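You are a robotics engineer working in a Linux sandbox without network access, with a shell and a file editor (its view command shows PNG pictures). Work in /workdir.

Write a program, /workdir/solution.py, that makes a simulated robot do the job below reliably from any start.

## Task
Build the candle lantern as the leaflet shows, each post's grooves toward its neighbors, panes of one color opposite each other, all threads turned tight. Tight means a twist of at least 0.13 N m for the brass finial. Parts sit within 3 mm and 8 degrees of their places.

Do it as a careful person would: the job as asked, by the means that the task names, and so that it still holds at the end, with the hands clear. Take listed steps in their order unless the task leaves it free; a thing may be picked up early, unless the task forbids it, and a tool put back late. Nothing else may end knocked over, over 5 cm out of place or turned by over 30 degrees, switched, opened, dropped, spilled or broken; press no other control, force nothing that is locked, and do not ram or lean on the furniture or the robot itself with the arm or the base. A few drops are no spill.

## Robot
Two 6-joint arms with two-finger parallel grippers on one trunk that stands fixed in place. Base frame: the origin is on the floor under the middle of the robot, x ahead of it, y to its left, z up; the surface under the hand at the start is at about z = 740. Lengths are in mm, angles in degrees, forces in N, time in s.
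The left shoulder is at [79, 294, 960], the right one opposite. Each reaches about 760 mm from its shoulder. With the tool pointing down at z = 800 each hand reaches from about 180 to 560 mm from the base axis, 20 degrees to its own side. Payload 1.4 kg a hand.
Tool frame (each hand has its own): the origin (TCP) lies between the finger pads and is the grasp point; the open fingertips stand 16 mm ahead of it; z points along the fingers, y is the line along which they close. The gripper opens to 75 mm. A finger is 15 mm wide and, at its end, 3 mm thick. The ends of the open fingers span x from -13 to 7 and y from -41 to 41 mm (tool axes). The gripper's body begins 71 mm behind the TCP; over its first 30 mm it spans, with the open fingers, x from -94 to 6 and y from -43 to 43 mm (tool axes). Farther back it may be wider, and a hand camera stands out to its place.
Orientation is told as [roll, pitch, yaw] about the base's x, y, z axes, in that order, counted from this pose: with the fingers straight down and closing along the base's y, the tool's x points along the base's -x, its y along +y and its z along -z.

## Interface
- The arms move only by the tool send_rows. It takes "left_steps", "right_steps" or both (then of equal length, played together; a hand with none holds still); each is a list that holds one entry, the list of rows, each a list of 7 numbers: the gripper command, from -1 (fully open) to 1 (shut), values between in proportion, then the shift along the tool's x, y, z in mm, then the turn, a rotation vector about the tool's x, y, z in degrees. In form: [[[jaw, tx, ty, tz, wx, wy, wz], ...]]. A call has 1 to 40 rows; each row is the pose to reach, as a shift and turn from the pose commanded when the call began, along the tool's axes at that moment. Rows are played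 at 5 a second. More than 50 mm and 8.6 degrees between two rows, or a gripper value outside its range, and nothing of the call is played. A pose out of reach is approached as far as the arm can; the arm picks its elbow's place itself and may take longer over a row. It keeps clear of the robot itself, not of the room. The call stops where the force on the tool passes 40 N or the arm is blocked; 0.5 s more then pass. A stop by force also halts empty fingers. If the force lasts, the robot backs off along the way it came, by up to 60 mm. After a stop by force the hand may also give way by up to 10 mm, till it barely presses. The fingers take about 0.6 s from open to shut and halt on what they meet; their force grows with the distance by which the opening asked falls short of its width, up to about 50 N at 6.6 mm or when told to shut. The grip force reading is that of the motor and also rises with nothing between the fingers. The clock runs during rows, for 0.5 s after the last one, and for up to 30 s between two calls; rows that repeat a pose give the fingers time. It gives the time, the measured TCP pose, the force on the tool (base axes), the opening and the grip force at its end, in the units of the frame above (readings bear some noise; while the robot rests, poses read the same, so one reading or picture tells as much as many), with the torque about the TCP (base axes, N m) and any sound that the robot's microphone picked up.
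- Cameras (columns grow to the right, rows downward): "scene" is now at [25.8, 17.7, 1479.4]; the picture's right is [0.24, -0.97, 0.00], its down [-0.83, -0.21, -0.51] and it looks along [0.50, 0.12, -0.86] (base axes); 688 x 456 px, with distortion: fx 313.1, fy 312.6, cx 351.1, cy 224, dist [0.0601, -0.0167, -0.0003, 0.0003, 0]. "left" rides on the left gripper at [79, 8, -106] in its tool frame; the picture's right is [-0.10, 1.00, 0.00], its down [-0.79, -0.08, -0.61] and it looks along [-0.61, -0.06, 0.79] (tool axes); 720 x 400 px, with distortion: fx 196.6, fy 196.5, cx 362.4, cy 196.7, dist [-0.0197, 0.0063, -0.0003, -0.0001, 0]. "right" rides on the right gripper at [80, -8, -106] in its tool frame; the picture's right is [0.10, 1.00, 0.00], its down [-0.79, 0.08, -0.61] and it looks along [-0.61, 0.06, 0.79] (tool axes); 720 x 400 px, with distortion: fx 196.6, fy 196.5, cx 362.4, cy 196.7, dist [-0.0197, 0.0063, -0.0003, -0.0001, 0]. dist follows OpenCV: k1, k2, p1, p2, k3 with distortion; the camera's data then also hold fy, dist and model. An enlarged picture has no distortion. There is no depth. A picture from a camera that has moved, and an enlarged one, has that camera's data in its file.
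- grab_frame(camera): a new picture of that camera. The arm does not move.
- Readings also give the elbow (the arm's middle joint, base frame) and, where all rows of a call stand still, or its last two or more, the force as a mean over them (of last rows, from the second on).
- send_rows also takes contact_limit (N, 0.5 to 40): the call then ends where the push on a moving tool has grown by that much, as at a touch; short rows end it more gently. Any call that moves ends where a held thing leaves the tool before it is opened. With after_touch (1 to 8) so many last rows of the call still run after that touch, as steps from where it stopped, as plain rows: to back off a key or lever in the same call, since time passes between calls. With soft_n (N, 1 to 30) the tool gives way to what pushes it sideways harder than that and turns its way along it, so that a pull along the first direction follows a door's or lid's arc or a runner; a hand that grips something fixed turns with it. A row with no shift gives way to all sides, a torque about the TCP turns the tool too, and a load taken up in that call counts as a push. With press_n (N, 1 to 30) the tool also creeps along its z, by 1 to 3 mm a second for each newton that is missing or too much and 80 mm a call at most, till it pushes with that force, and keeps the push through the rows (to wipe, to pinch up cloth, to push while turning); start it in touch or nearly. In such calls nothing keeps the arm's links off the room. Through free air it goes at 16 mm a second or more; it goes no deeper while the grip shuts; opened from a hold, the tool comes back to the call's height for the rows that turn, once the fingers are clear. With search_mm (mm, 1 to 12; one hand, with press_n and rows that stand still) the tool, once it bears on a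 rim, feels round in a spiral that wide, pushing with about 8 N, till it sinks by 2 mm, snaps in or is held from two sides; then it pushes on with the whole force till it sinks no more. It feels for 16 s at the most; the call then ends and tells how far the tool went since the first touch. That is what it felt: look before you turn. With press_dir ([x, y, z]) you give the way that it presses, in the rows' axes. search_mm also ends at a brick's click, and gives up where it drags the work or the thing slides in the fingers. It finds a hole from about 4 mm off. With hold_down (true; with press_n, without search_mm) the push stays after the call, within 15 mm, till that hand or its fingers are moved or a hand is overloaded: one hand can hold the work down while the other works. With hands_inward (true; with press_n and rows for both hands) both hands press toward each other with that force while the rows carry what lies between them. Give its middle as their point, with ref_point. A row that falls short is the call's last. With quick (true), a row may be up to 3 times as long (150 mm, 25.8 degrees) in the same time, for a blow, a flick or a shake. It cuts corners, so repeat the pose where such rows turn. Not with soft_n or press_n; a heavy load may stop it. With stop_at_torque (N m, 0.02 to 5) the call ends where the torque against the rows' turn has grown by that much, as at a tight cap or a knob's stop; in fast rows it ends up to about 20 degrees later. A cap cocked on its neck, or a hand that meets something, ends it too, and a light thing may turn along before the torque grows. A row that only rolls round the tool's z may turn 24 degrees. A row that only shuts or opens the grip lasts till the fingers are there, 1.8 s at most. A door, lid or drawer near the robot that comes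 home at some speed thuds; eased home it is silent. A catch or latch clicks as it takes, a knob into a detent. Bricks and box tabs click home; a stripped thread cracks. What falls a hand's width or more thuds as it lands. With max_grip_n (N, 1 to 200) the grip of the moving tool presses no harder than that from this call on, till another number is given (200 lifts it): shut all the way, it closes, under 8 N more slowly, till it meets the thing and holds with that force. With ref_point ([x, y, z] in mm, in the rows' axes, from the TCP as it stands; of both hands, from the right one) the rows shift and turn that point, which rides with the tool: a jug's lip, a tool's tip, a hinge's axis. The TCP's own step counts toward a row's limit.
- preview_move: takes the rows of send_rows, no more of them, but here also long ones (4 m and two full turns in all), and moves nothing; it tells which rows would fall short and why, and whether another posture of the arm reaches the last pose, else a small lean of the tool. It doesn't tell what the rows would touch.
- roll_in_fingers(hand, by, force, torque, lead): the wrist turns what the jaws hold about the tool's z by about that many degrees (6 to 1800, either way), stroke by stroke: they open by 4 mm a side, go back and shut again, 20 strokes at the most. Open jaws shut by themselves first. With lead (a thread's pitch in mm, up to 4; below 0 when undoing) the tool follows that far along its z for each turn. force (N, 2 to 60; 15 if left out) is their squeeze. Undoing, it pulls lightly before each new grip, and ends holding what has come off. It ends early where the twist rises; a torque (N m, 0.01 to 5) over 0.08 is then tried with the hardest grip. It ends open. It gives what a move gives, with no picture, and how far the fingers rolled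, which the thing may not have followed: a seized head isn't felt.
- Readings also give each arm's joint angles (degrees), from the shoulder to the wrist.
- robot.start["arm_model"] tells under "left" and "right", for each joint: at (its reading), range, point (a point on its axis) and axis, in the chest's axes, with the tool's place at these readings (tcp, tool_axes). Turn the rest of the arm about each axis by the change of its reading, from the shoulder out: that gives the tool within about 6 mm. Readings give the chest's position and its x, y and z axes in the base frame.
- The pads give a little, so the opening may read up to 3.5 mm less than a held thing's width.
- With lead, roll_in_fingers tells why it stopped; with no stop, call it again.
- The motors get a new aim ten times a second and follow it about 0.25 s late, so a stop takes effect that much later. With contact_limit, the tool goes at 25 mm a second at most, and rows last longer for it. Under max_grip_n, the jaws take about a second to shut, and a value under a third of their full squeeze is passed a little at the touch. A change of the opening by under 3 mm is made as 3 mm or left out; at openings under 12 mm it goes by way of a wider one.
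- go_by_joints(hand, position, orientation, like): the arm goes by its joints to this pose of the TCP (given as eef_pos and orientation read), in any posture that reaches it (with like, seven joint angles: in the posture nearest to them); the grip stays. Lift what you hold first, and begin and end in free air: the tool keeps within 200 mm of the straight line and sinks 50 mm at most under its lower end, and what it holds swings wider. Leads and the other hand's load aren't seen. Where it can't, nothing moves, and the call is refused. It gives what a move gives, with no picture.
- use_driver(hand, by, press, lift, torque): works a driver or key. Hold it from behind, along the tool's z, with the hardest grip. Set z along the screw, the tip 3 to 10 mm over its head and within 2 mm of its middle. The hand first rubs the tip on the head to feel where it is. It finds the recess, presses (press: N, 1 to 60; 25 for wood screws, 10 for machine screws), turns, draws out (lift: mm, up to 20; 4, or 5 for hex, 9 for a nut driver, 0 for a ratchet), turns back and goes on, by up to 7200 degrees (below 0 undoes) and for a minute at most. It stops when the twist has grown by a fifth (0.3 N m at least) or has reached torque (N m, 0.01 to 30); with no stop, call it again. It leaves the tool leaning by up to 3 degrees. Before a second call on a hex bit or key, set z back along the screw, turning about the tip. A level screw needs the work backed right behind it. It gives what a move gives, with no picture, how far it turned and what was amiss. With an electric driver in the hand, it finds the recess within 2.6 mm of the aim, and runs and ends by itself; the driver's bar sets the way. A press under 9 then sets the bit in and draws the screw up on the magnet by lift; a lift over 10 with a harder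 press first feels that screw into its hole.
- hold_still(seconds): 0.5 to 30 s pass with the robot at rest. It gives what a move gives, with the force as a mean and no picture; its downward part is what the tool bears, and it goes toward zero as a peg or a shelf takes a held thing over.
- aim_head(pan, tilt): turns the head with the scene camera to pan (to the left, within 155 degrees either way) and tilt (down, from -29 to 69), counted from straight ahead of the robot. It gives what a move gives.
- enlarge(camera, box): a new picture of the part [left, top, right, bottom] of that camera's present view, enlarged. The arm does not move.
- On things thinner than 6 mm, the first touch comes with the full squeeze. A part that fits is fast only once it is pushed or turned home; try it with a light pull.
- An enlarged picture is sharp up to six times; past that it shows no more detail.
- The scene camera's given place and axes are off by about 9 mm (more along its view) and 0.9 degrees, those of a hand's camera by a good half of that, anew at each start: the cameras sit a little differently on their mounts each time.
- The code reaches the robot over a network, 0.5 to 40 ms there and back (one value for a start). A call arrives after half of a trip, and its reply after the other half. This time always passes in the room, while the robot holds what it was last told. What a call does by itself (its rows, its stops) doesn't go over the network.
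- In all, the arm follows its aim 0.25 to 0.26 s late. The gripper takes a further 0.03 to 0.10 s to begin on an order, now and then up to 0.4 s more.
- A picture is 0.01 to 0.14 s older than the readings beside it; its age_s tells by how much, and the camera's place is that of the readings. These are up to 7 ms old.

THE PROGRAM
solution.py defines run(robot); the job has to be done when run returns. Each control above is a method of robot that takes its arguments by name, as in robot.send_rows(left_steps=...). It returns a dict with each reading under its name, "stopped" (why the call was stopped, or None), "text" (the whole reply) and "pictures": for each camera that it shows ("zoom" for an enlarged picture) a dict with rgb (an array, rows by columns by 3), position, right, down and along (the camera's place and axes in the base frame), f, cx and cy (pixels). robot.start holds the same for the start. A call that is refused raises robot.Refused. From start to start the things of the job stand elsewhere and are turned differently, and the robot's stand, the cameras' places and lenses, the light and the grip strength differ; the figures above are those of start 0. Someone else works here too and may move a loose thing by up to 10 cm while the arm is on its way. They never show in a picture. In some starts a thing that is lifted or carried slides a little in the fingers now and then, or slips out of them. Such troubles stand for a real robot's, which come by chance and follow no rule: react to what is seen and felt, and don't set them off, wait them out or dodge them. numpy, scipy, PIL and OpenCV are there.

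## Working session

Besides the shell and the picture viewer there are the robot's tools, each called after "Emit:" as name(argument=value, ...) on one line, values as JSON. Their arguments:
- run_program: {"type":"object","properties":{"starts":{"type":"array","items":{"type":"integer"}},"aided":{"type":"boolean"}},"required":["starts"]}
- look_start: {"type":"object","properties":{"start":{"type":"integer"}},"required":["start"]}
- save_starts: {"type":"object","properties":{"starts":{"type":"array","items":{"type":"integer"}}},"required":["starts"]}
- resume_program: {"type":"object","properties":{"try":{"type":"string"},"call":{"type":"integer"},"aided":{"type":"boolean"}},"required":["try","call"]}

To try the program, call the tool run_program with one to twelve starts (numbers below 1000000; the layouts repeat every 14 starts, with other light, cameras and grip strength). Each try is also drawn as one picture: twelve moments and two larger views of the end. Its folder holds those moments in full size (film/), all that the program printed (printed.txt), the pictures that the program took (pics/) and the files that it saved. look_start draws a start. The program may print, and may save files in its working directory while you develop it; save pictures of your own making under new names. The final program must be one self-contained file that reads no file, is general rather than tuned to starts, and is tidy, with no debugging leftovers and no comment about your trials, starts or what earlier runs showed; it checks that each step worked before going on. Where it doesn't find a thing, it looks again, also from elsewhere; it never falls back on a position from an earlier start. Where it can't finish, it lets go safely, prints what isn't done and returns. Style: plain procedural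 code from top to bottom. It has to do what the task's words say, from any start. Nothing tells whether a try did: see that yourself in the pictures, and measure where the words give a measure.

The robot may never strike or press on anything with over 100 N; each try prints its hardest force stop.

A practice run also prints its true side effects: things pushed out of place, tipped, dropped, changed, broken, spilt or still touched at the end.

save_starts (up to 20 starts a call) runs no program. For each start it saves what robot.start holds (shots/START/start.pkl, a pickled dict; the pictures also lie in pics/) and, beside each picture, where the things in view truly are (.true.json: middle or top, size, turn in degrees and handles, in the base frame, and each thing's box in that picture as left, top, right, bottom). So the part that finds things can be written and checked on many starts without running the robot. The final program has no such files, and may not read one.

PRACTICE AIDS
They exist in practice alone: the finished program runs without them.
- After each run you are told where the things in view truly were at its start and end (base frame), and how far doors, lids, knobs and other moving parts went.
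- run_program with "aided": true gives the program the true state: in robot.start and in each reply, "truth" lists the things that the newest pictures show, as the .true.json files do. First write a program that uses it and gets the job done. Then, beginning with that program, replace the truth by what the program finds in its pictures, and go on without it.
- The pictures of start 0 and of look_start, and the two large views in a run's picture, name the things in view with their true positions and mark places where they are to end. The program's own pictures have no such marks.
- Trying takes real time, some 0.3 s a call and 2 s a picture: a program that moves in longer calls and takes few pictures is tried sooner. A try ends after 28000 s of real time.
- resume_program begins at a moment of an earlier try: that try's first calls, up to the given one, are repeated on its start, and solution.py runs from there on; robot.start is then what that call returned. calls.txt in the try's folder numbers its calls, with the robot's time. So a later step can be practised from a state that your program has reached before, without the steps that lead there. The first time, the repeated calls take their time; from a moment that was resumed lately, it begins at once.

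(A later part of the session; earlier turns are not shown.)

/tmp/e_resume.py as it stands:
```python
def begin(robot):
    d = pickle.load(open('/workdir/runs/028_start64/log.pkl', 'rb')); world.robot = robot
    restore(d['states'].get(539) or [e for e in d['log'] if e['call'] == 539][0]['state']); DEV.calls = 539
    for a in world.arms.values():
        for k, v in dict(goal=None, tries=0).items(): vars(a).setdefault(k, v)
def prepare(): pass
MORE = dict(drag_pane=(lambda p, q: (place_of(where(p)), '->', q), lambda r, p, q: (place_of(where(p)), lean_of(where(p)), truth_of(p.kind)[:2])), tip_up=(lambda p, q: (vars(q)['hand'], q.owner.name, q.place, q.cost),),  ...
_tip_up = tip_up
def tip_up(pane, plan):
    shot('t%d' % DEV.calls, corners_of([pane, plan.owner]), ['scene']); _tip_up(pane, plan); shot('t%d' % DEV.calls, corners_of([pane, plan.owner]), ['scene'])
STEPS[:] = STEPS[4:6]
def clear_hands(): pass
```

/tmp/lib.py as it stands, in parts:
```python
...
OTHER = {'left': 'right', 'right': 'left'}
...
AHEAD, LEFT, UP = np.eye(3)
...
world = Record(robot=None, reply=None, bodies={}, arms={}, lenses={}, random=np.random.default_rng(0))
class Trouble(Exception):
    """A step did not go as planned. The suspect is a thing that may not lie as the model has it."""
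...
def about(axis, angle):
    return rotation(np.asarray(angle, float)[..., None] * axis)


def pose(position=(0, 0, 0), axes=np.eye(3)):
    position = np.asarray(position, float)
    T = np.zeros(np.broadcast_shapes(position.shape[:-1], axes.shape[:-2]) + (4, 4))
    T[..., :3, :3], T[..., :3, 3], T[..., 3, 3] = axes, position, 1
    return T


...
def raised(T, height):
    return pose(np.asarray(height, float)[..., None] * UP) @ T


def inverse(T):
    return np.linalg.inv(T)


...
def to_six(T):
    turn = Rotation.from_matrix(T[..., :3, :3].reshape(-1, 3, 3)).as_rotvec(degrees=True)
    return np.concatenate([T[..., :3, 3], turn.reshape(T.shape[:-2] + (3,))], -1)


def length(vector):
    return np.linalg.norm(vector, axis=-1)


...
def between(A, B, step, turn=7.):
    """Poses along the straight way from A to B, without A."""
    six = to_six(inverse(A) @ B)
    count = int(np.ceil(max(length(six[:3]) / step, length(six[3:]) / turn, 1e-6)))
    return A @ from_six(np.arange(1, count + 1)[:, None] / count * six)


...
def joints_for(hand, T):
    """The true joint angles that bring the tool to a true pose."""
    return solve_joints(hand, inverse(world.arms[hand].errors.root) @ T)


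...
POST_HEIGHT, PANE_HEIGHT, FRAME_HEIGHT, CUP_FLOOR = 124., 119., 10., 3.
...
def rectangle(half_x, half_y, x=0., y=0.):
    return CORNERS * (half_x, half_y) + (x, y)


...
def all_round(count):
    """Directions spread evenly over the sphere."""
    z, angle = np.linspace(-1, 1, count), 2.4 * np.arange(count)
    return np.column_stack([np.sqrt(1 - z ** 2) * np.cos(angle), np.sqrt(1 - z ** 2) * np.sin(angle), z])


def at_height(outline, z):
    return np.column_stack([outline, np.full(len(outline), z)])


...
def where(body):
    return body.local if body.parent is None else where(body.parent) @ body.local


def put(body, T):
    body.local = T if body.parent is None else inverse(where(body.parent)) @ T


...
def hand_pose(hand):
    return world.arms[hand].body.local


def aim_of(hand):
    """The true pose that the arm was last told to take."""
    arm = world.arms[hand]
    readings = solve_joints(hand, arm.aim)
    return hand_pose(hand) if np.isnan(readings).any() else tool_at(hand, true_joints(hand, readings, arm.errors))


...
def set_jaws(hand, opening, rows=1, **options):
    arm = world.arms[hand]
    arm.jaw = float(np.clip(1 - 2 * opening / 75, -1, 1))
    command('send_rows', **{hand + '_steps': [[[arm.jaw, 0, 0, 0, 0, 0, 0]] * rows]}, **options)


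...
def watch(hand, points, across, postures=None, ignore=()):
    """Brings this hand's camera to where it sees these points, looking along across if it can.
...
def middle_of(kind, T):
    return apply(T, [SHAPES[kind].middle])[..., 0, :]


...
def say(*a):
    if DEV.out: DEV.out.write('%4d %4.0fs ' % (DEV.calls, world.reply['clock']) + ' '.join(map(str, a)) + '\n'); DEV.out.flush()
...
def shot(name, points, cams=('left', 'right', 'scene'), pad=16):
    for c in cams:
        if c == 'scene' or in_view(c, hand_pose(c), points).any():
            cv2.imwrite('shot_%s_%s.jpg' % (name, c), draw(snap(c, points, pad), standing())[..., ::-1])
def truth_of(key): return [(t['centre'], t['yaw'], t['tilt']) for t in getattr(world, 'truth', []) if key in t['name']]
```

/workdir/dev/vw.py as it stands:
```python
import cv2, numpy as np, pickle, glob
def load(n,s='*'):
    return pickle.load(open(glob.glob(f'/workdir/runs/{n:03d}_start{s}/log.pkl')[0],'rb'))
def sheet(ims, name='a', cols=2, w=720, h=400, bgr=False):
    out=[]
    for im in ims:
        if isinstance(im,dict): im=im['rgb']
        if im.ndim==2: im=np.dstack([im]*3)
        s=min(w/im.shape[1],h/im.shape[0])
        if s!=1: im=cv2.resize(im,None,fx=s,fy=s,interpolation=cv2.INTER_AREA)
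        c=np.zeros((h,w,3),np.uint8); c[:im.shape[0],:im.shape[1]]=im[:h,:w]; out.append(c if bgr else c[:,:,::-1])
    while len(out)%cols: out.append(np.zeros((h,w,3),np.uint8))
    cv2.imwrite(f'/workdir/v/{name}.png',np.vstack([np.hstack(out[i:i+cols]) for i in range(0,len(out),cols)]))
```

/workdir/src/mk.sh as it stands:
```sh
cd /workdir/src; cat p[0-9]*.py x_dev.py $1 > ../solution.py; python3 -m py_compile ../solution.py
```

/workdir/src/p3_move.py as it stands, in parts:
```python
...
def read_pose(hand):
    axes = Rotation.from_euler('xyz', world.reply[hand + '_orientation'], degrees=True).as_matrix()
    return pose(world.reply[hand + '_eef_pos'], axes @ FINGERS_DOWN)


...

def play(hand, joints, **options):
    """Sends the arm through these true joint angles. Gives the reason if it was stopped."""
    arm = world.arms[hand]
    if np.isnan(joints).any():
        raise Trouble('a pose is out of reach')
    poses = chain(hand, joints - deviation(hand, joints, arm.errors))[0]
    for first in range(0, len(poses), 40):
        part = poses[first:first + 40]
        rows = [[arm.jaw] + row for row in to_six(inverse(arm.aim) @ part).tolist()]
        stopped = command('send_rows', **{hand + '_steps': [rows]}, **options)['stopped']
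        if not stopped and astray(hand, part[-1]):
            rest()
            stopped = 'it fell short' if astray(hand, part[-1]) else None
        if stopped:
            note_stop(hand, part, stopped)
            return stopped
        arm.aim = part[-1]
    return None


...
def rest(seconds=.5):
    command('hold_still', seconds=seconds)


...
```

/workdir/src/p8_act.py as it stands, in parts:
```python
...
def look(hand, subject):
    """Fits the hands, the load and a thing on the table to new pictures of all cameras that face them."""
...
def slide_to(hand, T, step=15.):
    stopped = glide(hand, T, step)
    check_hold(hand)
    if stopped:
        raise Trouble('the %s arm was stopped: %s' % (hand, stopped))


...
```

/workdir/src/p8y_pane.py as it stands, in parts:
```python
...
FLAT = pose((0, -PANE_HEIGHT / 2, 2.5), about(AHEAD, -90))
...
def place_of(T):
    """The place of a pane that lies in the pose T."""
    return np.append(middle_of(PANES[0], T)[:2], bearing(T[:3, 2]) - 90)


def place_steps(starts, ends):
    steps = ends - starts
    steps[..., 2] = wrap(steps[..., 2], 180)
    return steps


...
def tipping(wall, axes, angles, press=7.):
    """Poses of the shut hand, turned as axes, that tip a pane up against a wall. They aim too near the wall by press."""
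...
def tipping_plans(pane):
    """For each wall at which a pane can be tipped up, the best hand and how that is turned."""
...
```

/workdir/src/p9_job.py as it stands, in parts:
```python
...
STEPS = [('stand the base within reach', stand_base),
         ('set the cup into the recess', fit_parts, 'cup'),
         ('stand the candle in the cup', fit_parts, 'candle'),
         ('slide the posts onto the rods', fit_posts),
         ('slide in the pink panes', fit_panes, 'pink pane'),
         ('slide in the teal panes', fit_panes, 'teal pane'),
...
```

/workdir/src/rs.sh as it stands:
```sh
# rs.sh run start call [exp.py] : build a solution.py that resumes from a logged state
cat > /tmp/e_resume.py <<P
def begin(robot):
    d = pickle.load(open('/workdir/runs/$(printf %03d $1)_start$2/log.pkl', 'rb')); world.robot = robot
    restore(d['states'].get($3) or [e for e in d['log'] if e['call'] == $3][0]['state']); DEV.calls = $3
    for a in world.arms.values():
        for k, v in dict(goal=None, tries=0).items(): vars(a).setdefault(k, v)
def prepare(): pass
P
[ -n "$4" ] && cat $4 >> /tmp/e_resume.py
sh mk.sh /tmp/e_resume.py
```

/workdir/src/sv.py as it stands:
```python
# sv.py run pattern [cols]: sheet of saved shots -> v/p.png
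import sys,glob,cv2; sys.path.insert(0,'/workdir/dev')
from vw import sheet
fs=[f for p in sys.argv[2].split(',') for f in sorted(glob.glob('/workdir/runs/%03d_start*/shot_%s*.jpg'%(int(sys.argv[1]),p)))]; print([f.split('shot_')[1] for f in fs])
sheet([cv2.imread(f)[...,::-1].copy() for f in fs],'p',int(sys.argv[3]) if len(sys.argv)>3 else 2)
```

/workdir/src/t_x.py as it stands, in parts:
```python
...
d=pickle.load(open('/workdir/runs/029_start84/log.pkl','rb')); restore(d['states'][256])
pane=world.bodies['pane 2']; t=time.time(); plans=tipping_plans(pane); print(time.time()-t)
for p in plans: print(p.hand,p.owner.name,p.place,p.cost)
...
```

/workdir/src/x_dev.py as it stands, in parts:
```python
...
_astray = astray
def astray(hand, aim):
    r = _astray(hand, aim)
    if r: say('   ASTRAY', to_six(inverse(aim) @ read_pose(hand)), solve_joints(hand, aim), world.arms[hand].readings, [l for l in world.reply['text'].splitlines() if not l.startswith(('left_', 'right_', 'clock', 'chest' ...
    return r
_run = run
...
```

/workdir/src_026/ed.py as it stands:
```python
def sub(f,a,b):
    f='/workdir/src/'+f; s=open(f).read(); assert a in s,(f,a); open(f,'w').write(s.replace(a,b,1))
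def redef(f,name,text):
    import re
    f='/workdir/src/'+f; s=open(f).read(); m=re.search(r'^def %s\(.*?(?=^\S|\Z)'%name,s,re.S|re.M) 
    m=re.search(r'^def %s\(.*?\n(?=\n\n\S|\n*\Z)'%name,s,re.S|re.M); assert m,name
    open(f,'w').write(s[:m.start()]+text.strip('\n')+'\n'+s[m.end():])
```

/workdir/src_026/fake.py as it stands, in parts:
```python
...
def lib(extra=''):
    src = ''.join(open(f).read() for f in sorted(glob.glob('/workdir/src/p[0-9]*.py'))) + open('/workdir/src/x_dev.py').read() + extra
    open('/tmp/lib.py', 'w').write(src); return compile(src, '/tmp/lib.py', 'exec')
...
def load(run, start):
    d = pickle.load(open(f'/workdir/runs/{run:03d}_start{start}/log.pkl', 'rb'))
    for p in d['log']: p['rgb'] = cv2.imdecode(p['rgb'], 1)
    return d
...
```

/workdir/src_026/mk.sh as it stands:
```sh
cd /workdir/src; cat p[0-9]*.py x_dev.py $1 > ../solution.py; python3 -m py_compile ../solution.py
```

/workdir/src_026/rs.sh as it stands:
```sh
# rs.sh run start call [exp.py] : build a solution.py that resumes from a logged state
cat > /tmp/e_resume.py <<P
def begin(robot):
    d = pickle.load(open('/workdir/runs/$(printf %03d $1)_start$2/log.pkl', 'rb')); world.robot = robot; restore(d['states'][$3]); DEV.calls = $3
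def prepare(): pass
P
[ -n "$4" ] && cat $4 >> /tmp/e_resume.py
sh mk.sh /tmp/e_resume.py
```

View /workdir/v/p.png

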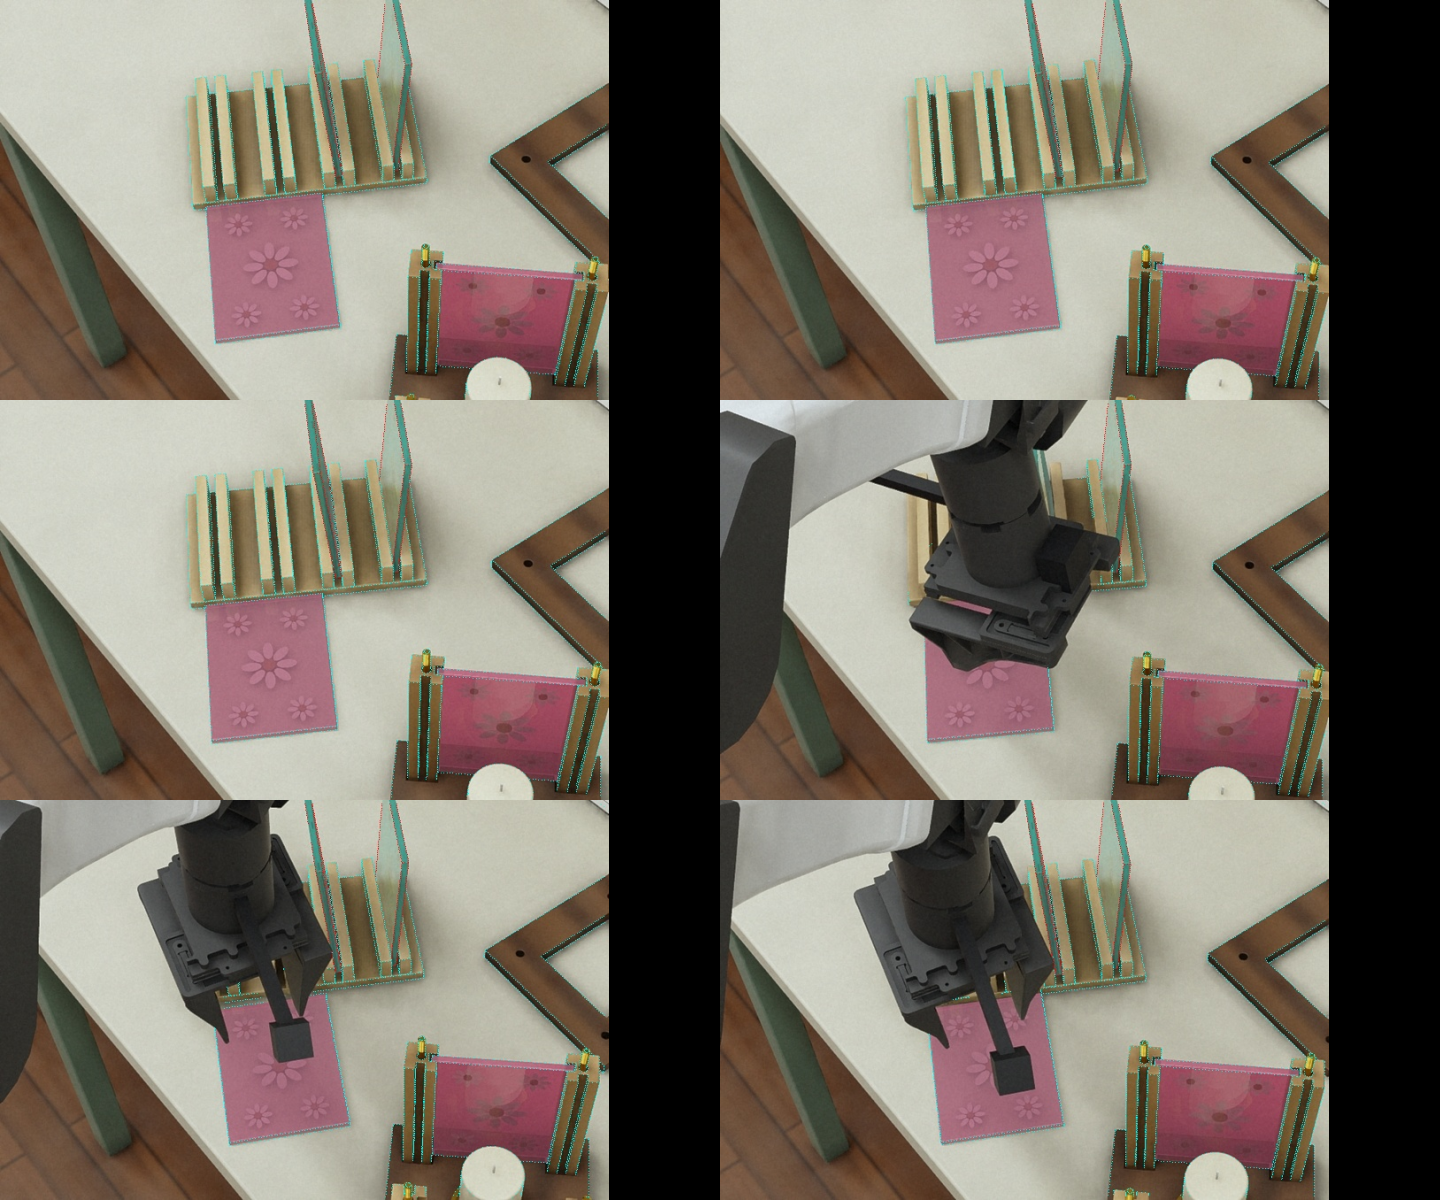

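```bash
cd /workdir/src; cat > e_pane3.py <<'EOF'
def exp():
    pane = world.bodies['pane 1']
    plans = tipping_plans(pane); plan = min(plans, key=lambda p: length(place_steps(place_of(where(pane)), p.place))); say(plan.axes.round(2))
    DEV.tipping = 1; tip_up(pane, plan)
_play = play
def play(hand, joints, **o):
    if len(joints) > 30 and world.arms[hand].jaw > .99 and not o and hand_pose(hand)[2, 3] < 770:
        for i in range(0, len(joints), 3):
            r = _play(hand, joints[i:i + 3], **o); say('tip', i, world.arms[hand].force, hand_pose(hand)[:3, 3], aim_of(hand)[:3, 3], [t for t in truth_of('pink') if t[2] > 9][:1])
            if i in (9, 12, 15): shot('t%d' % DEV.calls, hand_pose(hand)[:3, 3] + all_round(9) * 30, ['scene', 'left', 'right'], 4)
            if i > 20: raise Trouble('enough')
        return r
    return _play(hand, joints, **o)
_touch = touch_down
def touch_down(hand, body, T):
    watch(OTHER[hand], T[:3, 3] + all_round(9) * 10, T[:3, 0] * (1, 1, 0), joints_for(hand, raised(T, np.array([0, 50, 100])))); return _touch(hand, body, T)
MORE = dict(touch_down=(None, lambda r, *a: ('%.1f' % r,)))
STEPS[:] = [('x', exp)]
def persist(step): step()
def clear_hands(): pass
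EOF
python3 - <<'EOF'
import pickle
d=pickle.load(open('/workdir/runs/035_start64/log.pkl','rb')); print(sorted(d['states']), [e['call'] for e in d['log'] if e['f']=='look'])
EOF
sh rs.sh 35 64 865 e_pane3.py
```

```text
[539, 562, 600, 637, 675, 713, 807, 888, 995, 1047, 1099, 1153, 1220] [541, 550, 556, 589, 627, 664, 702, 740, 749, 754, 763, 768, 777, 782, 791, 796, 836, 845, 850, 859, 865, 868, 876, 916, 925, 930, 939, 944, 953, 958, 967, 973, 976, 983, 1024, 1027, 1035, 1076, 1079, 1087, 1130, 1133, 1141, 1182, 1191, 1197, 1200, 1208]
```

Emit:
resume_program(try="035_start64", call=865, aided=true)

```text
start 64: the program ran to its end; ended at 1317 s after 31 calls; force stops 0; side effects: none; picture: runs/036_start64/film.png
truly, at the start (base frame, mm): lantern base middle [452.0, -3.0, 820.0], turned 28.0 degrees; grooved post middle [484.0, -216.0, 814.0], turned -135.0 degrees; grooved post middle [449.0, -251.0, 814.0], turned -135.0 degrees; grooved post middle [414.0, -286.0, 814.0], turned -135.0 degrees; grooved post middle [378.0, -322.0, 814.0], turned -135.0 degrees; candle cup middle [527.0, 169.0, 749.0], turned -65.0 degrees; pillar candle middle [589.0, 97.0, 774.0], turned -176.0 degrees; pink pane middle [676.0, 180.0, 808.0], turned -137.0 degrees; teal pane middle [737.0, 114.0, 808.0], turned -137.0 degrees; pink pane middle [710.0, 143.0, 808.0], turned -137.0 degrees; teal pane middle [771.0, 77.0, 808.0], turned -137.0 degrees; top frame middle [630.0, -103.0, 745.0], turned -137.0 degrees; brass finial middle [549.0, -263.0, 752.0], turned -54.0 degrees; brass finial middle [309.0, -297.0, 752.0], turned 71.0 degrees; brass finial middle [354.0, -241.0, 752.0], turned -80.0 degrees; brass finial middle [367.0,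 -88.0, 752.0], turned 34.0 degrees
truly, at the end (base frame, mm): lantern base middle [391.0, -18.0, 820.0], turned 1.0 degrees; grooved post middle [340.0, 31.0, 818.0], turned -90.0 degrees; grooved post middle [341.0, -69.0, 818.0], turned 1.0 degrees; grooved post middle [440.0, 32.0, 818.0], turned -179.0 degrees; grooved post middle [441.0, -68.0, 818.0], turned 91.0 degrees; candle cup middle [391.0, -18.0, 765.0], turned -155.0 degrees; pillar candle middle [391.0, -19.0, 794.0], turned 147.0 degrees; pink pane middle [440.0, -19.0, 820.0], turned 91.0 degrees; teal pane middle [642.0, 125.0, 808.0], turned -166.0 degrees; pink pane middle [519.0, 147.0, 742.0], turned 104.0 degrees; teal pane middle [655.0, 74.0, 808.0], turned -166.0 degrees; top frame middle [630.0, -103.0, 745.0], turned -137.0 degrees; brass finial middle [549.0, -263.0, 752.0], turned -54.0 degrees; brass finial middle [309.0, -297.0, 752.0], turned 71.0 degrees; brass finial middle [354.0, -241.0, 752.0], turned -80.0 degrees; brass finial middle [305.0, -156.0, 752.0], turned 33.0 degrees
Giving up: enough. Not done: x.
```

```bash
cd /workdir/src; cut -c1-200 ../runs/036_start64/trace.txt | head -70; python3 sv.py 36 t 3
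```

```text
 865 1289s persist exp 
 865 1289s [[ 1.  -0.  -0.3]
 [-0.1 -1.  -0.2]
 [-0.2  0.2 -0.9]]
 870 1292s   look l n2 rack 0.68/799 drift 0.8/0.3 off 1.1 at [ 638.6  143.3  740.    -0.    -0.  -165.9]
 873 1294s   look l n2 pane 1 0.98/370 drift 1.8/0.3 off 0.4 at [454.7 127.8 740.7  60.8  80.2  82.2]
 875 1300s   watch right dist 376 along 0.94
 877 1303s   feel_way left 0.0 [0.3 1.1 0.1]
 878 1306s    STOP in row 10 touch  [ 0.1 -0.1  1.5]
 879 1307s    STOP in row 3 touch  [-0.7  0.1  2.8]
 879 1307s   feel_way left 5.1 [-0.7  0.1  2.8]
 879 1307s   touch_down -1.0
 880 1308s tip 0 [-0.6  0.4  0. ] [445.5 127.6 757.2] [447.2 127.7 757.9] [([511.0, 144.0, 742.0], 106.0, 90)]
 881 1309s tip 3 [-1.3 -0.3  1.5] [453.1 128.9 757.1] [455.3 129.7 757.9] [([515.0, 145.0, 742.0], 107.0, 90)]
 882 1310s tip 6 [-2.1  1.6 -0.4] [457.7 131.6 756.8] [463.4 131.8 757.9] [([519.0, 146.0, 742.0], 105.0, 90)]
 883 1311s tip 9 [-2.   0.8 -1. ] [458.1 131.8 757.8] [463.4 131.8 758.9] [([519.0, 146.0, 743.0], 105.0, 90)]
 887 1313s tip 12 [ 0.5  0.  -1.1] [459.7 131.4 767.2] [463.9 131.9 769.2] [([519.0, 147.0, 742.0], 104.0, 90)]
 891 1314s tip 15 [ 0.  -0.6 -1.1] [464.2 131.6 781.3] [466.2 132.5 784.3] [([519.0, 147.0, 742.0], 104.0, 90)]
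 895 1316s tip 18 [ 0.   0.5 -0.4] [468.5 133.3 795.3] [470.4 133.5 798.8] [([519.0, 147.0, 742.0], 104.0, 90)]
 896 1317s tip 21 [-0.2 -0.2 -0.4] [474.8 135.  809.9] [476.5 135.  812.5] [([519.0, 147.0, 742.0], 104.0, 90)]
 896 1317s   persist TROUBLE enough
 896 1317s END real 398 cpu 2 MB 161
['t883_left.jpg', 't883_right.jpg', 't883_scene.jpg', 't887_left.jpg', 't887_right.jpg', 't887_scene.jpg', 't891_left.jpg', 't891_right.jpg', 't891_scene.jpg']
```

View /workdir/v/p.png

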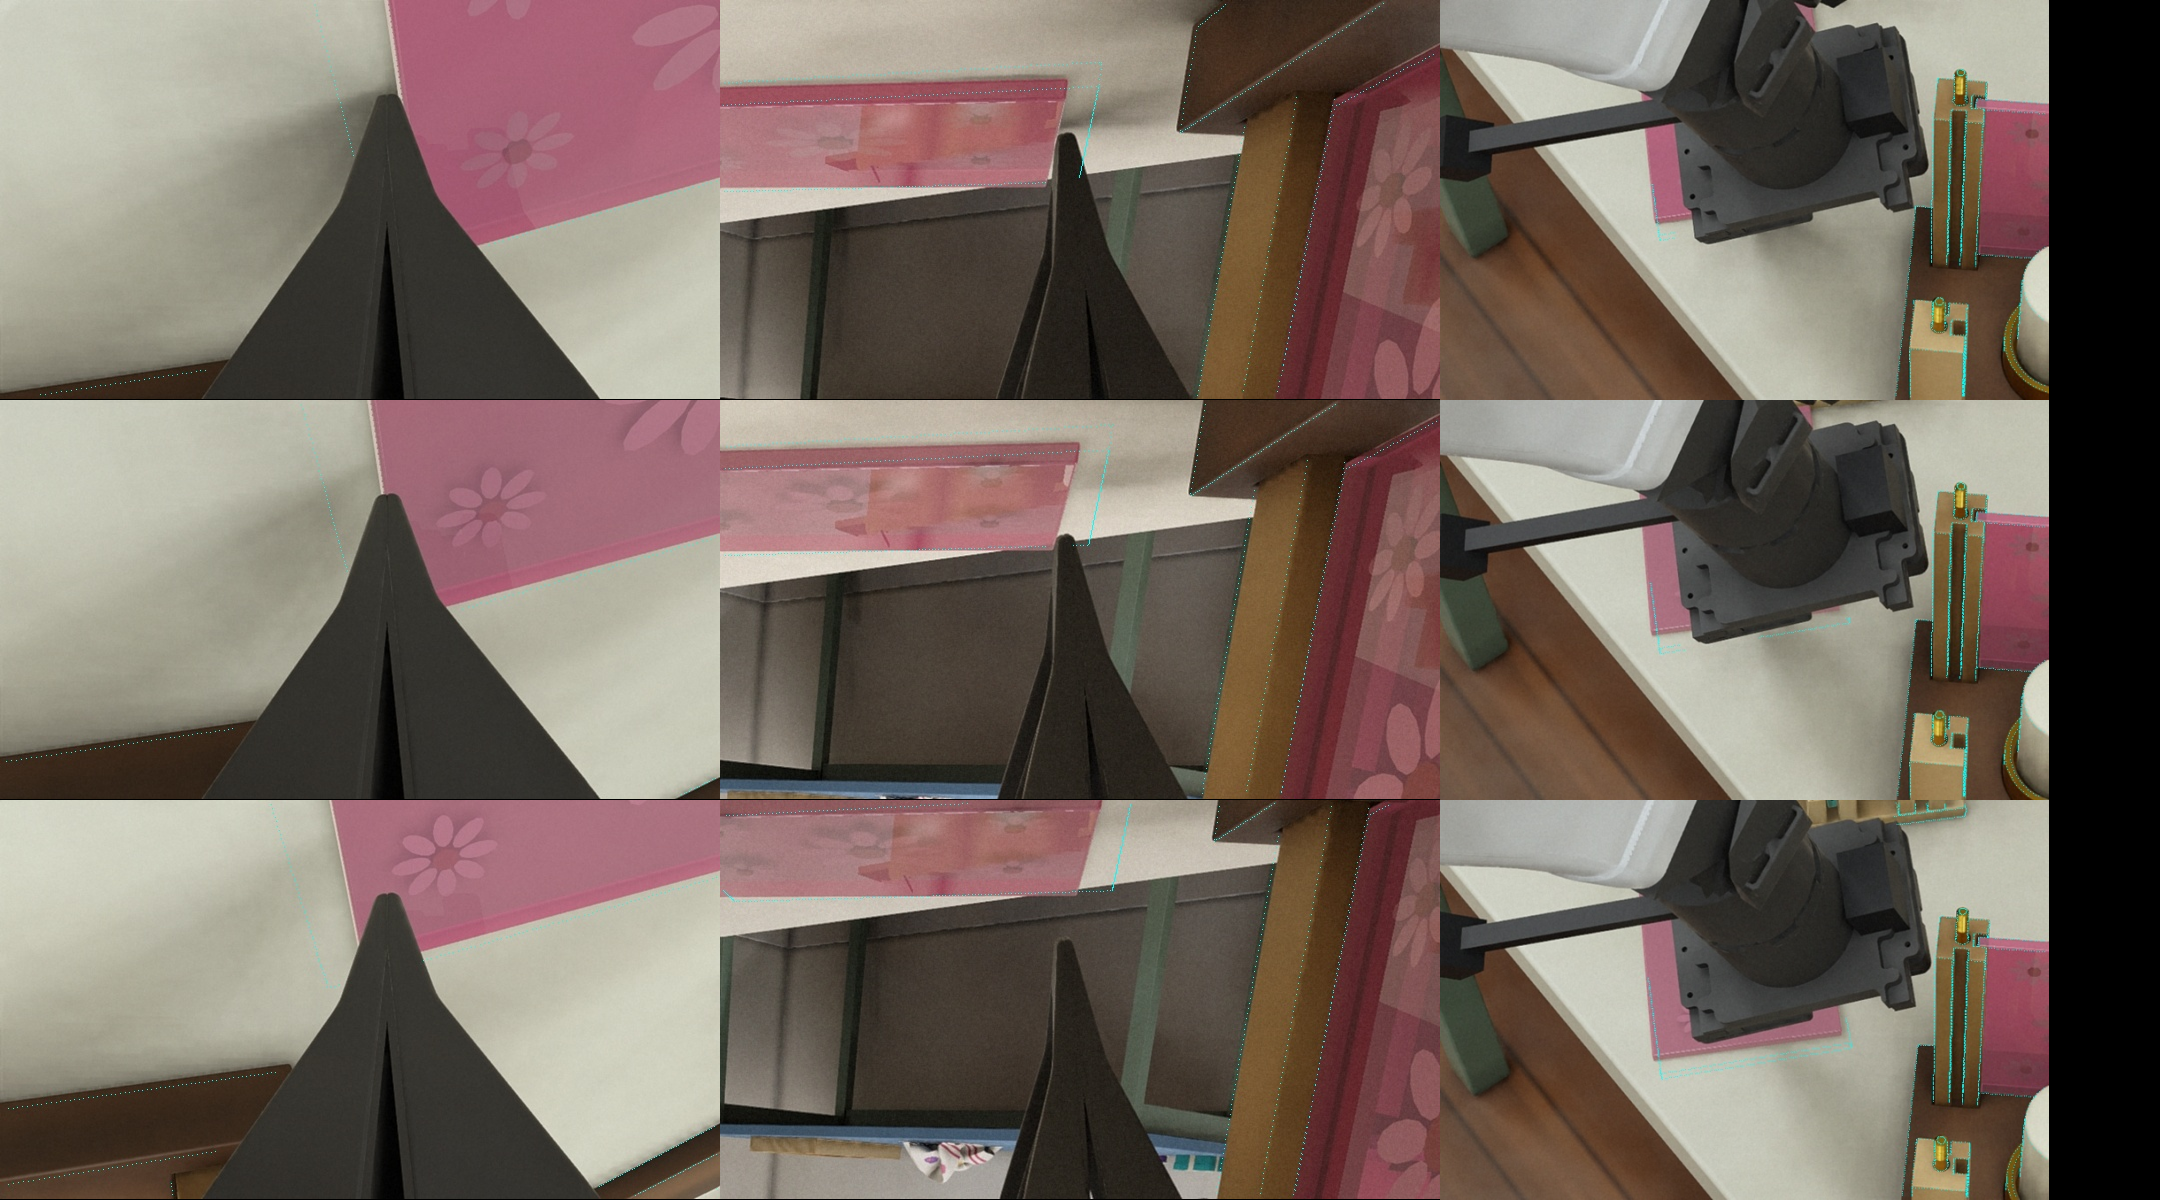

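```bash
cd /workdir/src; cat > e_pane3.py <<'EOF'
def exp():
    global FINGERTIPS
    pane = world.bodies['pane 1']
    plans = tipping_plans(pane); plan = min(plans, key=lambda p: length(place_steps(place_of(where(pane)), p.place))); hand = plan.hand; arm = world.arms[hand]
    A = about(AHEAD, 14) @ plan.axes
    def wall():
        T = where(plan.owner) @ plan.wall
        return T @ pose((middle_of(pane.kind, inverse(T) @ where(pane))[0], 0, 0))
    for opening, lean, press, up in ((0, 24, 7, 1.2), (0, 14, 14, 1.2), (0, 24, 14, 1.2), (18, 24, 7, 1.2), (0, 24, 7, .4), (0, 34, 7, .6), (18, 24, 4, 1.2)):
        axes = about(AHEAD, -lean) @ A; s = np.sign(axes[1, 1])
        FINGERTIPS = at_height(rectangle(5.5, 2.8, -.5), 16) if not opening else at_height(rectangle(5.5, 1.4, -.5, s * (opening / 2 + 1.4)), 16)
        set_jaws(hand, opening, max_grip_n=20)
        b = lambda: tipping(wall(), axes, [0], -(middle_of(pane.kind, inverse(wall()) @ where(pane))[1] - PANE_HEIGHT / 2) - 6)[0]
        slide_to(hand, raised(b(), 40)); look(hand, plan.owner); look(hand, pane)
        h = touch_down(hand, pane, b()) + up
        arc = tipping(wall(), axes, np.concatenate([[0, 0, .5, 1.5], np.arange(3, 23, 2.5)]), press)
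        way = raised(np.concatenate([b()[None], between(b(), arc[0], 3), arc]), h)
        play(hand, joints_for(hand, way[:-10])); f = arm.force; d = length(hand_pose(hand)[:3, 3] - aim_of(hand)[:3, 3])
        play(hand, joints_for(hand, way[-10:])); say('TRY', opening, lean, press, up, 'h %.1f' % h, f, '%.1f' % d, arm.force, [t for t in truth_of('pink') if t[2] > 9][:1], truth_of('teal')[:1])
        play(hand, joints_for(hand, way[::-1])); slide_to(hand, raised(aim_of(hand), 40)); put(pane, wall() @ pose((0, 60, 0)) @ FLAT)
STEPS[:] = [('x', exp)]
def persist(step): step()
def clear_hands(): pass
EOF
sh rs.sh 35 64 865 e_pane3.py
```

```text
(no output)
```

Emit:
resume_program(try="035_start64", call=865, aided=true)

```text
start 64: the program ran to its end; ended at 1439 s after 115 calls; force stops 0; side effects: none; picture: runs/037_start64/film.png
truly, at the start (base frame, mm): lantern base middle [452.0, -3.0, 820.0], turned 28.0 degrees; grooved post middle [484.0, -216.0, 814.0], turned -135.0 degrees; grooved post middle [449.0, -251.0, 814.0], turned -135.0 degrees; grooved post middle [414.0, -286.0, 814.0], turned -135.0 degrees; grooved post middle [378.0, -322.0, 814.0], turned -135.0 degrees; candle cup middle [527.0, 169.0, 749.0], turned -65.0 degrees; pillar candle middle [589.0, 97.0, 774.0], turned -176.0 degrees; pink pane middle [676.0, 180.0, 808.0], turned -137.0 degrees; teal pane middle [737.0, 114.0, 808.0], turned -137.0 degrees; pink pane middle [710.0, 143.0, 808.0], turned -137.0 degrees; teal pane middle [771.0, 77.0, 808.0], turned -137.0 degrees; top frame middle [630.0, -103.0, 745.0], turned -137.0 degrees; brass finial middle [549.0, -263.0, 752.0], turned -54.0 degrees; brass finial middle [309.0, -297.0, 752.0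], turned 71.0 degrees; brass finial middle [354.0, -241.0, 752.0], turned -80.0 degrees; brass finial middle [367.0, -88.0, 752.0], turned 34.0 degrees
truly, at the end (base frame, mm): lantern base middle [393.0, -17.0, 820.0], turned -1.0 degrees; grooved post middle [344.0, 33.0, 818.0], turned -92.0 degrees; grooved post middle [342.0, -67.0, 818.0], turned -1.0 degrees; grooved post middle [444.0, 32.0, 818.0], turned 176.0 degrees; grooved post middle [442.0, -68.0, 818.0], turned 90.0 degrees; candle cup middle [393.0, -17.0, 765.0], turned -156.0 degrees; pillar candle middle [393.0, -18.0, 794.0], turned 146.0 degrees; pink pane middle [442.0, -19.0, 820.0], turned 89.0 degrees; teal pane middle [655.0, 126.0, 808.0], turned -168.0 degrees; pink pane middle [532.0, 147.0, 742.0], turned 102.0 degrees; teal pane middle [665.0, 74.0, 808.0], turned -168.0 degrees; top frame middle [630.0, -103.0, 745.0], turned -137.0 degrees; brass finial middle [549.0, -263.0, 752.0], turned -54.0 degrees; brass finial middle [309.0, -297.0, 752.0], turned 71.0 degrees; brass finial middle [354.0, -241.0, 752.0], turned -80.0 degrees; brass finial middle [305.0, -156.0, 752.0], turned 33.0 degrees
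```

```bash
cd /workdir/src; grep "TRY\|TROU\|CRASH" ../runs/037_start64/trace.txt | cut -c1-200
```

```text
 880 1306s TRY 0 24 7 1.2 h -0.4 [-10.9  -1.4  14.3] 0.0 [-0.6 -0.4 -0.1] [([521.0, 149.0, 742.0], 104.0, 90)] [([644.0, 126.0, 808.0], -166.0, 5)]
 897 1329s TRY 0 14 14 1.2 h 0.2 [-4.1 -1.1  4.8] 0.0 [ 0.   1.3 -1.3] [([531.0, 151.0, 742.0], 102.0, 90)] [([652.0, 126.0, 808.0], -168.0, 5)]
 913 1351s TRY 0 24 14 1.2 h -0.0 [-1.2  0.5  0.6] 5.5 [ 0.  -0.4 -0.1] [([532.0, 149.0, 742.0], 102.0, 90)] [([653.0, 126.0, 808.0], -168.0, 5)]
 929 1372s TRY 18 24 7 1.2 h 1.0 [-0.7  0.1 -0.1] 1.2 [ 0.5 -0.1 -0.4] [([531.0, 149.0, 742.0], 102.0, 90)] [([653.0, 126.0, 808.0], -168.0, 5)]
 945 1393s TRY 0 24 7 0.4 h -1.2 [-10.7  -0.9  14.5] 0.0 [0.4 0.1 0. ] [([533.0, 149.0, 742.0], 102.0, 90)] [([653.0, 126.0, 808.0], -168.0, 5)]
 962 1414s TRY 0 34 7 0.6 h -0.1 [-2.7 -0.1  3. ] 2.8 [ 0.1 -0.6 -0.2] [([535.0, 148.0, 742.0], 102.0, 90)] [([654.0, 126.0, 808.0], -168.0, 5)]
 978 1434s TRY 18 24 4 1.2 h 1.0 [-2.4 -0.1  1.2] 3.8 [-0.9  0.9 -1.4] [([535.0, 148.0, 742.0], 102.0, 90)] [([655.0, 126.0, 808.0], -168.0, 5)]
```

```bash
cd /workdir/src; python3 - <<'EOF'
from ed import *
sub('p3_move.py','''def astray(hand, aim):
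    miss = to_six(inverse(aim) @ read_pose(hand))
    return length(miss[:3]) > 10 or length(miss[3:]) > 8
''','''def astray(hand, aim, give):
    miss = to_six(inverse(aim) @ read_pose(hand))
    return length(miss[:3]) > give or length(miss[3:]) > .8 * give
''')
sub('p3_move.py','''def play(hand, joints, **options):
    """Sends the arm through these true joint angles. Gives the reason if it was stopped."""''','''def play(hand, joints, give=10., **options):
    """Sends the arm through these true joint angles. Gives the reason if it was stopped, or fell short by more than give."""''')
sub('p3_move.py','''astray(hand, part[-1]):
            rest()
            stopped = 'it fell short' if astray(hand, part[-1]) else None''','''astray(hand, part[-1], give):
            rest()
            stopped = 'it fell short' if astray(hand, part[-1], give) else None''')
sub('x_dev.py','''def astray(hand, aim):
    r = _astray(hand, aim)''','''def astray(hand, aim, give):
    r = _astray(hand, aim, give)''')
s=open('e_pane3.py').read()
s=s.replace("'pane 1'","'pane 2'").replace("truth_of('pink') if t[2] > 9][:1], truth_of('teal')[:1]","truth_of('teal') if t[2] > 9][:1], truth_of('base')[:1]")
s=s.replace("((0, 24, 7, 1.2), (0, 14, 14, 1.2), (0, 24, 14, 1.2), (18, 24, 7, 1.2), (0, 24, 7, .4), (0, 34, 7, .6), (18, 24, 4, 1.2))","[(o, l, p, 1.2) for o, l in ((0, 14), (0, 26), (18, 26), (30, 14)) for p in (3, 5, 12)]")
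s=s.replace("way[:-10]))","way[:-10]), 40)").replace("way[-10:]))","way[-10:]), 40)").replace("way[::-1]))","way[::-1]), 40)")
open('e_pane3.py','w').write(s)
import pickle
d=pickle.load(open('/workdir/runs/034_start84/log.pkl','rb')); print(sorted(d['states']), [e['call'] for e in d['log'] if e['f']=='look'])
EOF
sh rs.sh 34 84 272 e_pane3.py
```

```text
[256, 313] [258, 267, 272, 275, 284]
```

Emit:
resume_program(try="034_start84", call=272, aided=true)

```text
start 84: the program ran to its end; ended at 620 s after 190 calls; force stops 0; side effects: none; picture: runs/038_start84/film.png
truly, at the start (base frame, mm): lantern base middle [500.0, 213.0, 820.0], turned -87.0 degrees; grooved post middle [552.0, 37.0, 814.0], turned -85.0 degrees; grooved post middle [556.0, -13.0, 814.0], turned -85.0 degrees; grooved post middle [561.0, -62.0, 814.0], turned -85.0 degrees; grooved post middle [565.0, -112.0, 814.0], turned -85.0 degrees; candle cup middle [603.0, 373.0, 749.0], turned -162.0 degrees; pillar candle middle [349.0, 234.0, 774.0], turned 71.0 degrees; pink pane middle [370.0, 373.0, 808.0], turned -53.0 degrees; teal pane middle [442.0, 427.0, 808.0], turned -53.0 degrees; pink pane middle [410.0, 403.0, 808.0], turned -53.0 degrees; teal pane middle [482.0, 456.0, 808.0], turned -53.0 degrees; top frame middle [356.0, -18.0, 745.0], turned -120.0 degrees; brass finial middle [415.0, -203.0, 752.0], turned -11.0 degrees; brass finial middle [615.0, 93.0, 752.0], turned 78.0 degrees; brass finial middle [497.0, -207.0, 752.0], turned 117.0 degrees; brass finial middle [669.0, -161.0, 752.0], turned -103.0 degrees
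truly, at the end (base frame, mm): lantern base middle [335.0, -4.0, 820.0], turned -91.0 degrees; grooved post middle [552.0, 37.0, 814.0], turned -85.0 degrees; grooved post middle [556.0, -13.0, 814.0], turned -85.0 degrees; grooved post middle [561.0, -62.0, 814.0], turned -85.0 degrees; grooved post middle [565.0, -112.0, 814.0], turned -85.0 degrees; candle cup middle [336.0, -4.0, 765.0], turned -149.0 degrees; pillar candle middle [335.0, -4.0, 794.0], turned 53.0 degrees; pink pane middle [370.0, 373.0, 808.0], turned -53.0 degrees; teal pane middle [365.0, 136.0, 742.0], turned -1.0 degrees; pink pane middle [410.0, 403.0, 808.0], turned -53.0 degrees; teal pane middle [482.0, 456.0, 808.0], turned -53.0 degrees; top frame middle [412.0, -383.0, 745.0], turned 150.0 degrees; brass finial middle [415.0, -203.0, 752.0], turned -11.0 degrees; brass finial middle [615.0, 93.0, 752.0], turned 78.0 degrees; brass finial middle [497.0, -207.0, 752.0], turned 117.0 degrees; brass finial middle [669.0, -161.0, 752.0], turned -103.0 degrees
```

```bash
cd /workdir/src; grep "TRY\|TROU\|CRASH" ../runs/038_start84/trace.txt | cut -c1-200
```

```text
 285  397s TRY 0 14 3 1.2 h -0.1 [0.8 1.2 0.6] 2.5 [ 0.7 -0.3 -0.4] [([366.0, 132.0, 742.0], -1.0, 90)] [([336.0, 2.0, 820.0], -91.0, 0)]
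 301  417s TRY 0 14 5 1.2 h 0.3 [-0.9  1.4 -0.7] 4.5 [-0.7  1.5 -0.4] [([366.0, 128.0, 762.0], -1.0, 71)] [([336.0, 2.0, 820.0], -91.0, 0)]
 317  437s TRY 0 14 12 1.2 h 0.4 [1.2 3.9 4.7] 9.4 [0.  3.6 0.3] [([366.0, 127.0, 762.0], -1.0, 71)] [([336.0, 1.0, 820.0], -91.0, 0)]
 332  455s TRY 0 26 3 1.2 h -0.1 [1.3 1.9 1.3] 1.6 [ 1.   0.3 -0.4] [([366.0, 129.0, 742.0], -1.0, 90)] [([336.0, 0.0, 820.0], -91.0, 0)]
 348  475s TRY 0 26 5 1.2 h 0.4 [1.3 2.6 3.2] 5.1 [ 0.3  0.5 -0.4] [([366.0, 129.0, 742.0], -1.0, 90)] [([336.0, 0.0, 820.0], -91.0, 0)]
 364  495s TRY 0 26 12 1.2 h 1.0 [1.  6.6 7.8] 9.5 [ 0.6  4.7 -0.5] [([366.0, 125.0, 761.0], -1.0, 72)] [([336.0, -1.0, 820.0], -91.0, 0)]
 380  515s TRY 18 26 3 1.2 h 0.3 [-0.1  0.9  0.4] 2.4 [-0.2  0.3 -0.7] [([366.0, 127.0, 742.0], -1.0, 90)] [([336.0, -2.0, 820.0], -91.0, 0)]
 396  534s TRY 18 26 5 1.2 h 0.9 [0.4 2.1 0.1] 4.0 [0.7 0.4 0.1] [([366.0, 128.0, 742.0], -1.0, 90)] [([336.0, -2.0, 820.0], -91.0, 0)]
 412  554s TRY 18 26 12 1.2 h 1.5 [1.7 6.6 7.6] 9.6 [0.3 1.3 0.1] [([366.0, 121.0, 764.0], -1.0, 68)] [([335.0, -4.0, 820.0], -91.0, 0)]
 428  575s TRY 30 14 3 1.2 h 0.5 [-0.6  1.5  0.6] 2.9 [-0.5  0.1 -0.5] [([366.0, 125.0, 742.0], -1.0, 90)] [([335.0, -4.0, 820.0], -91.0, 0)]
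 444  594s TRY 30 14 5 1.2 h 1.0 [-0.9  2.3  0.5] 3.4 [ 0.   0.3 -0.4] [([366.0, 126.0, 742.0], -1.0, 90)] [([335.0, -4.0, 820.0], -91.0, 0)]
 460  614s TRY 30 14 12 1.2 h 0.9 [-0.2  4.3  0.4] 8.7 [-0.1  2.7 -0.6] [([366.0, 122.0, 762.0], -1.0, 71)] [([335.0, -4.0, 820.0], -91.0, 0)]
```

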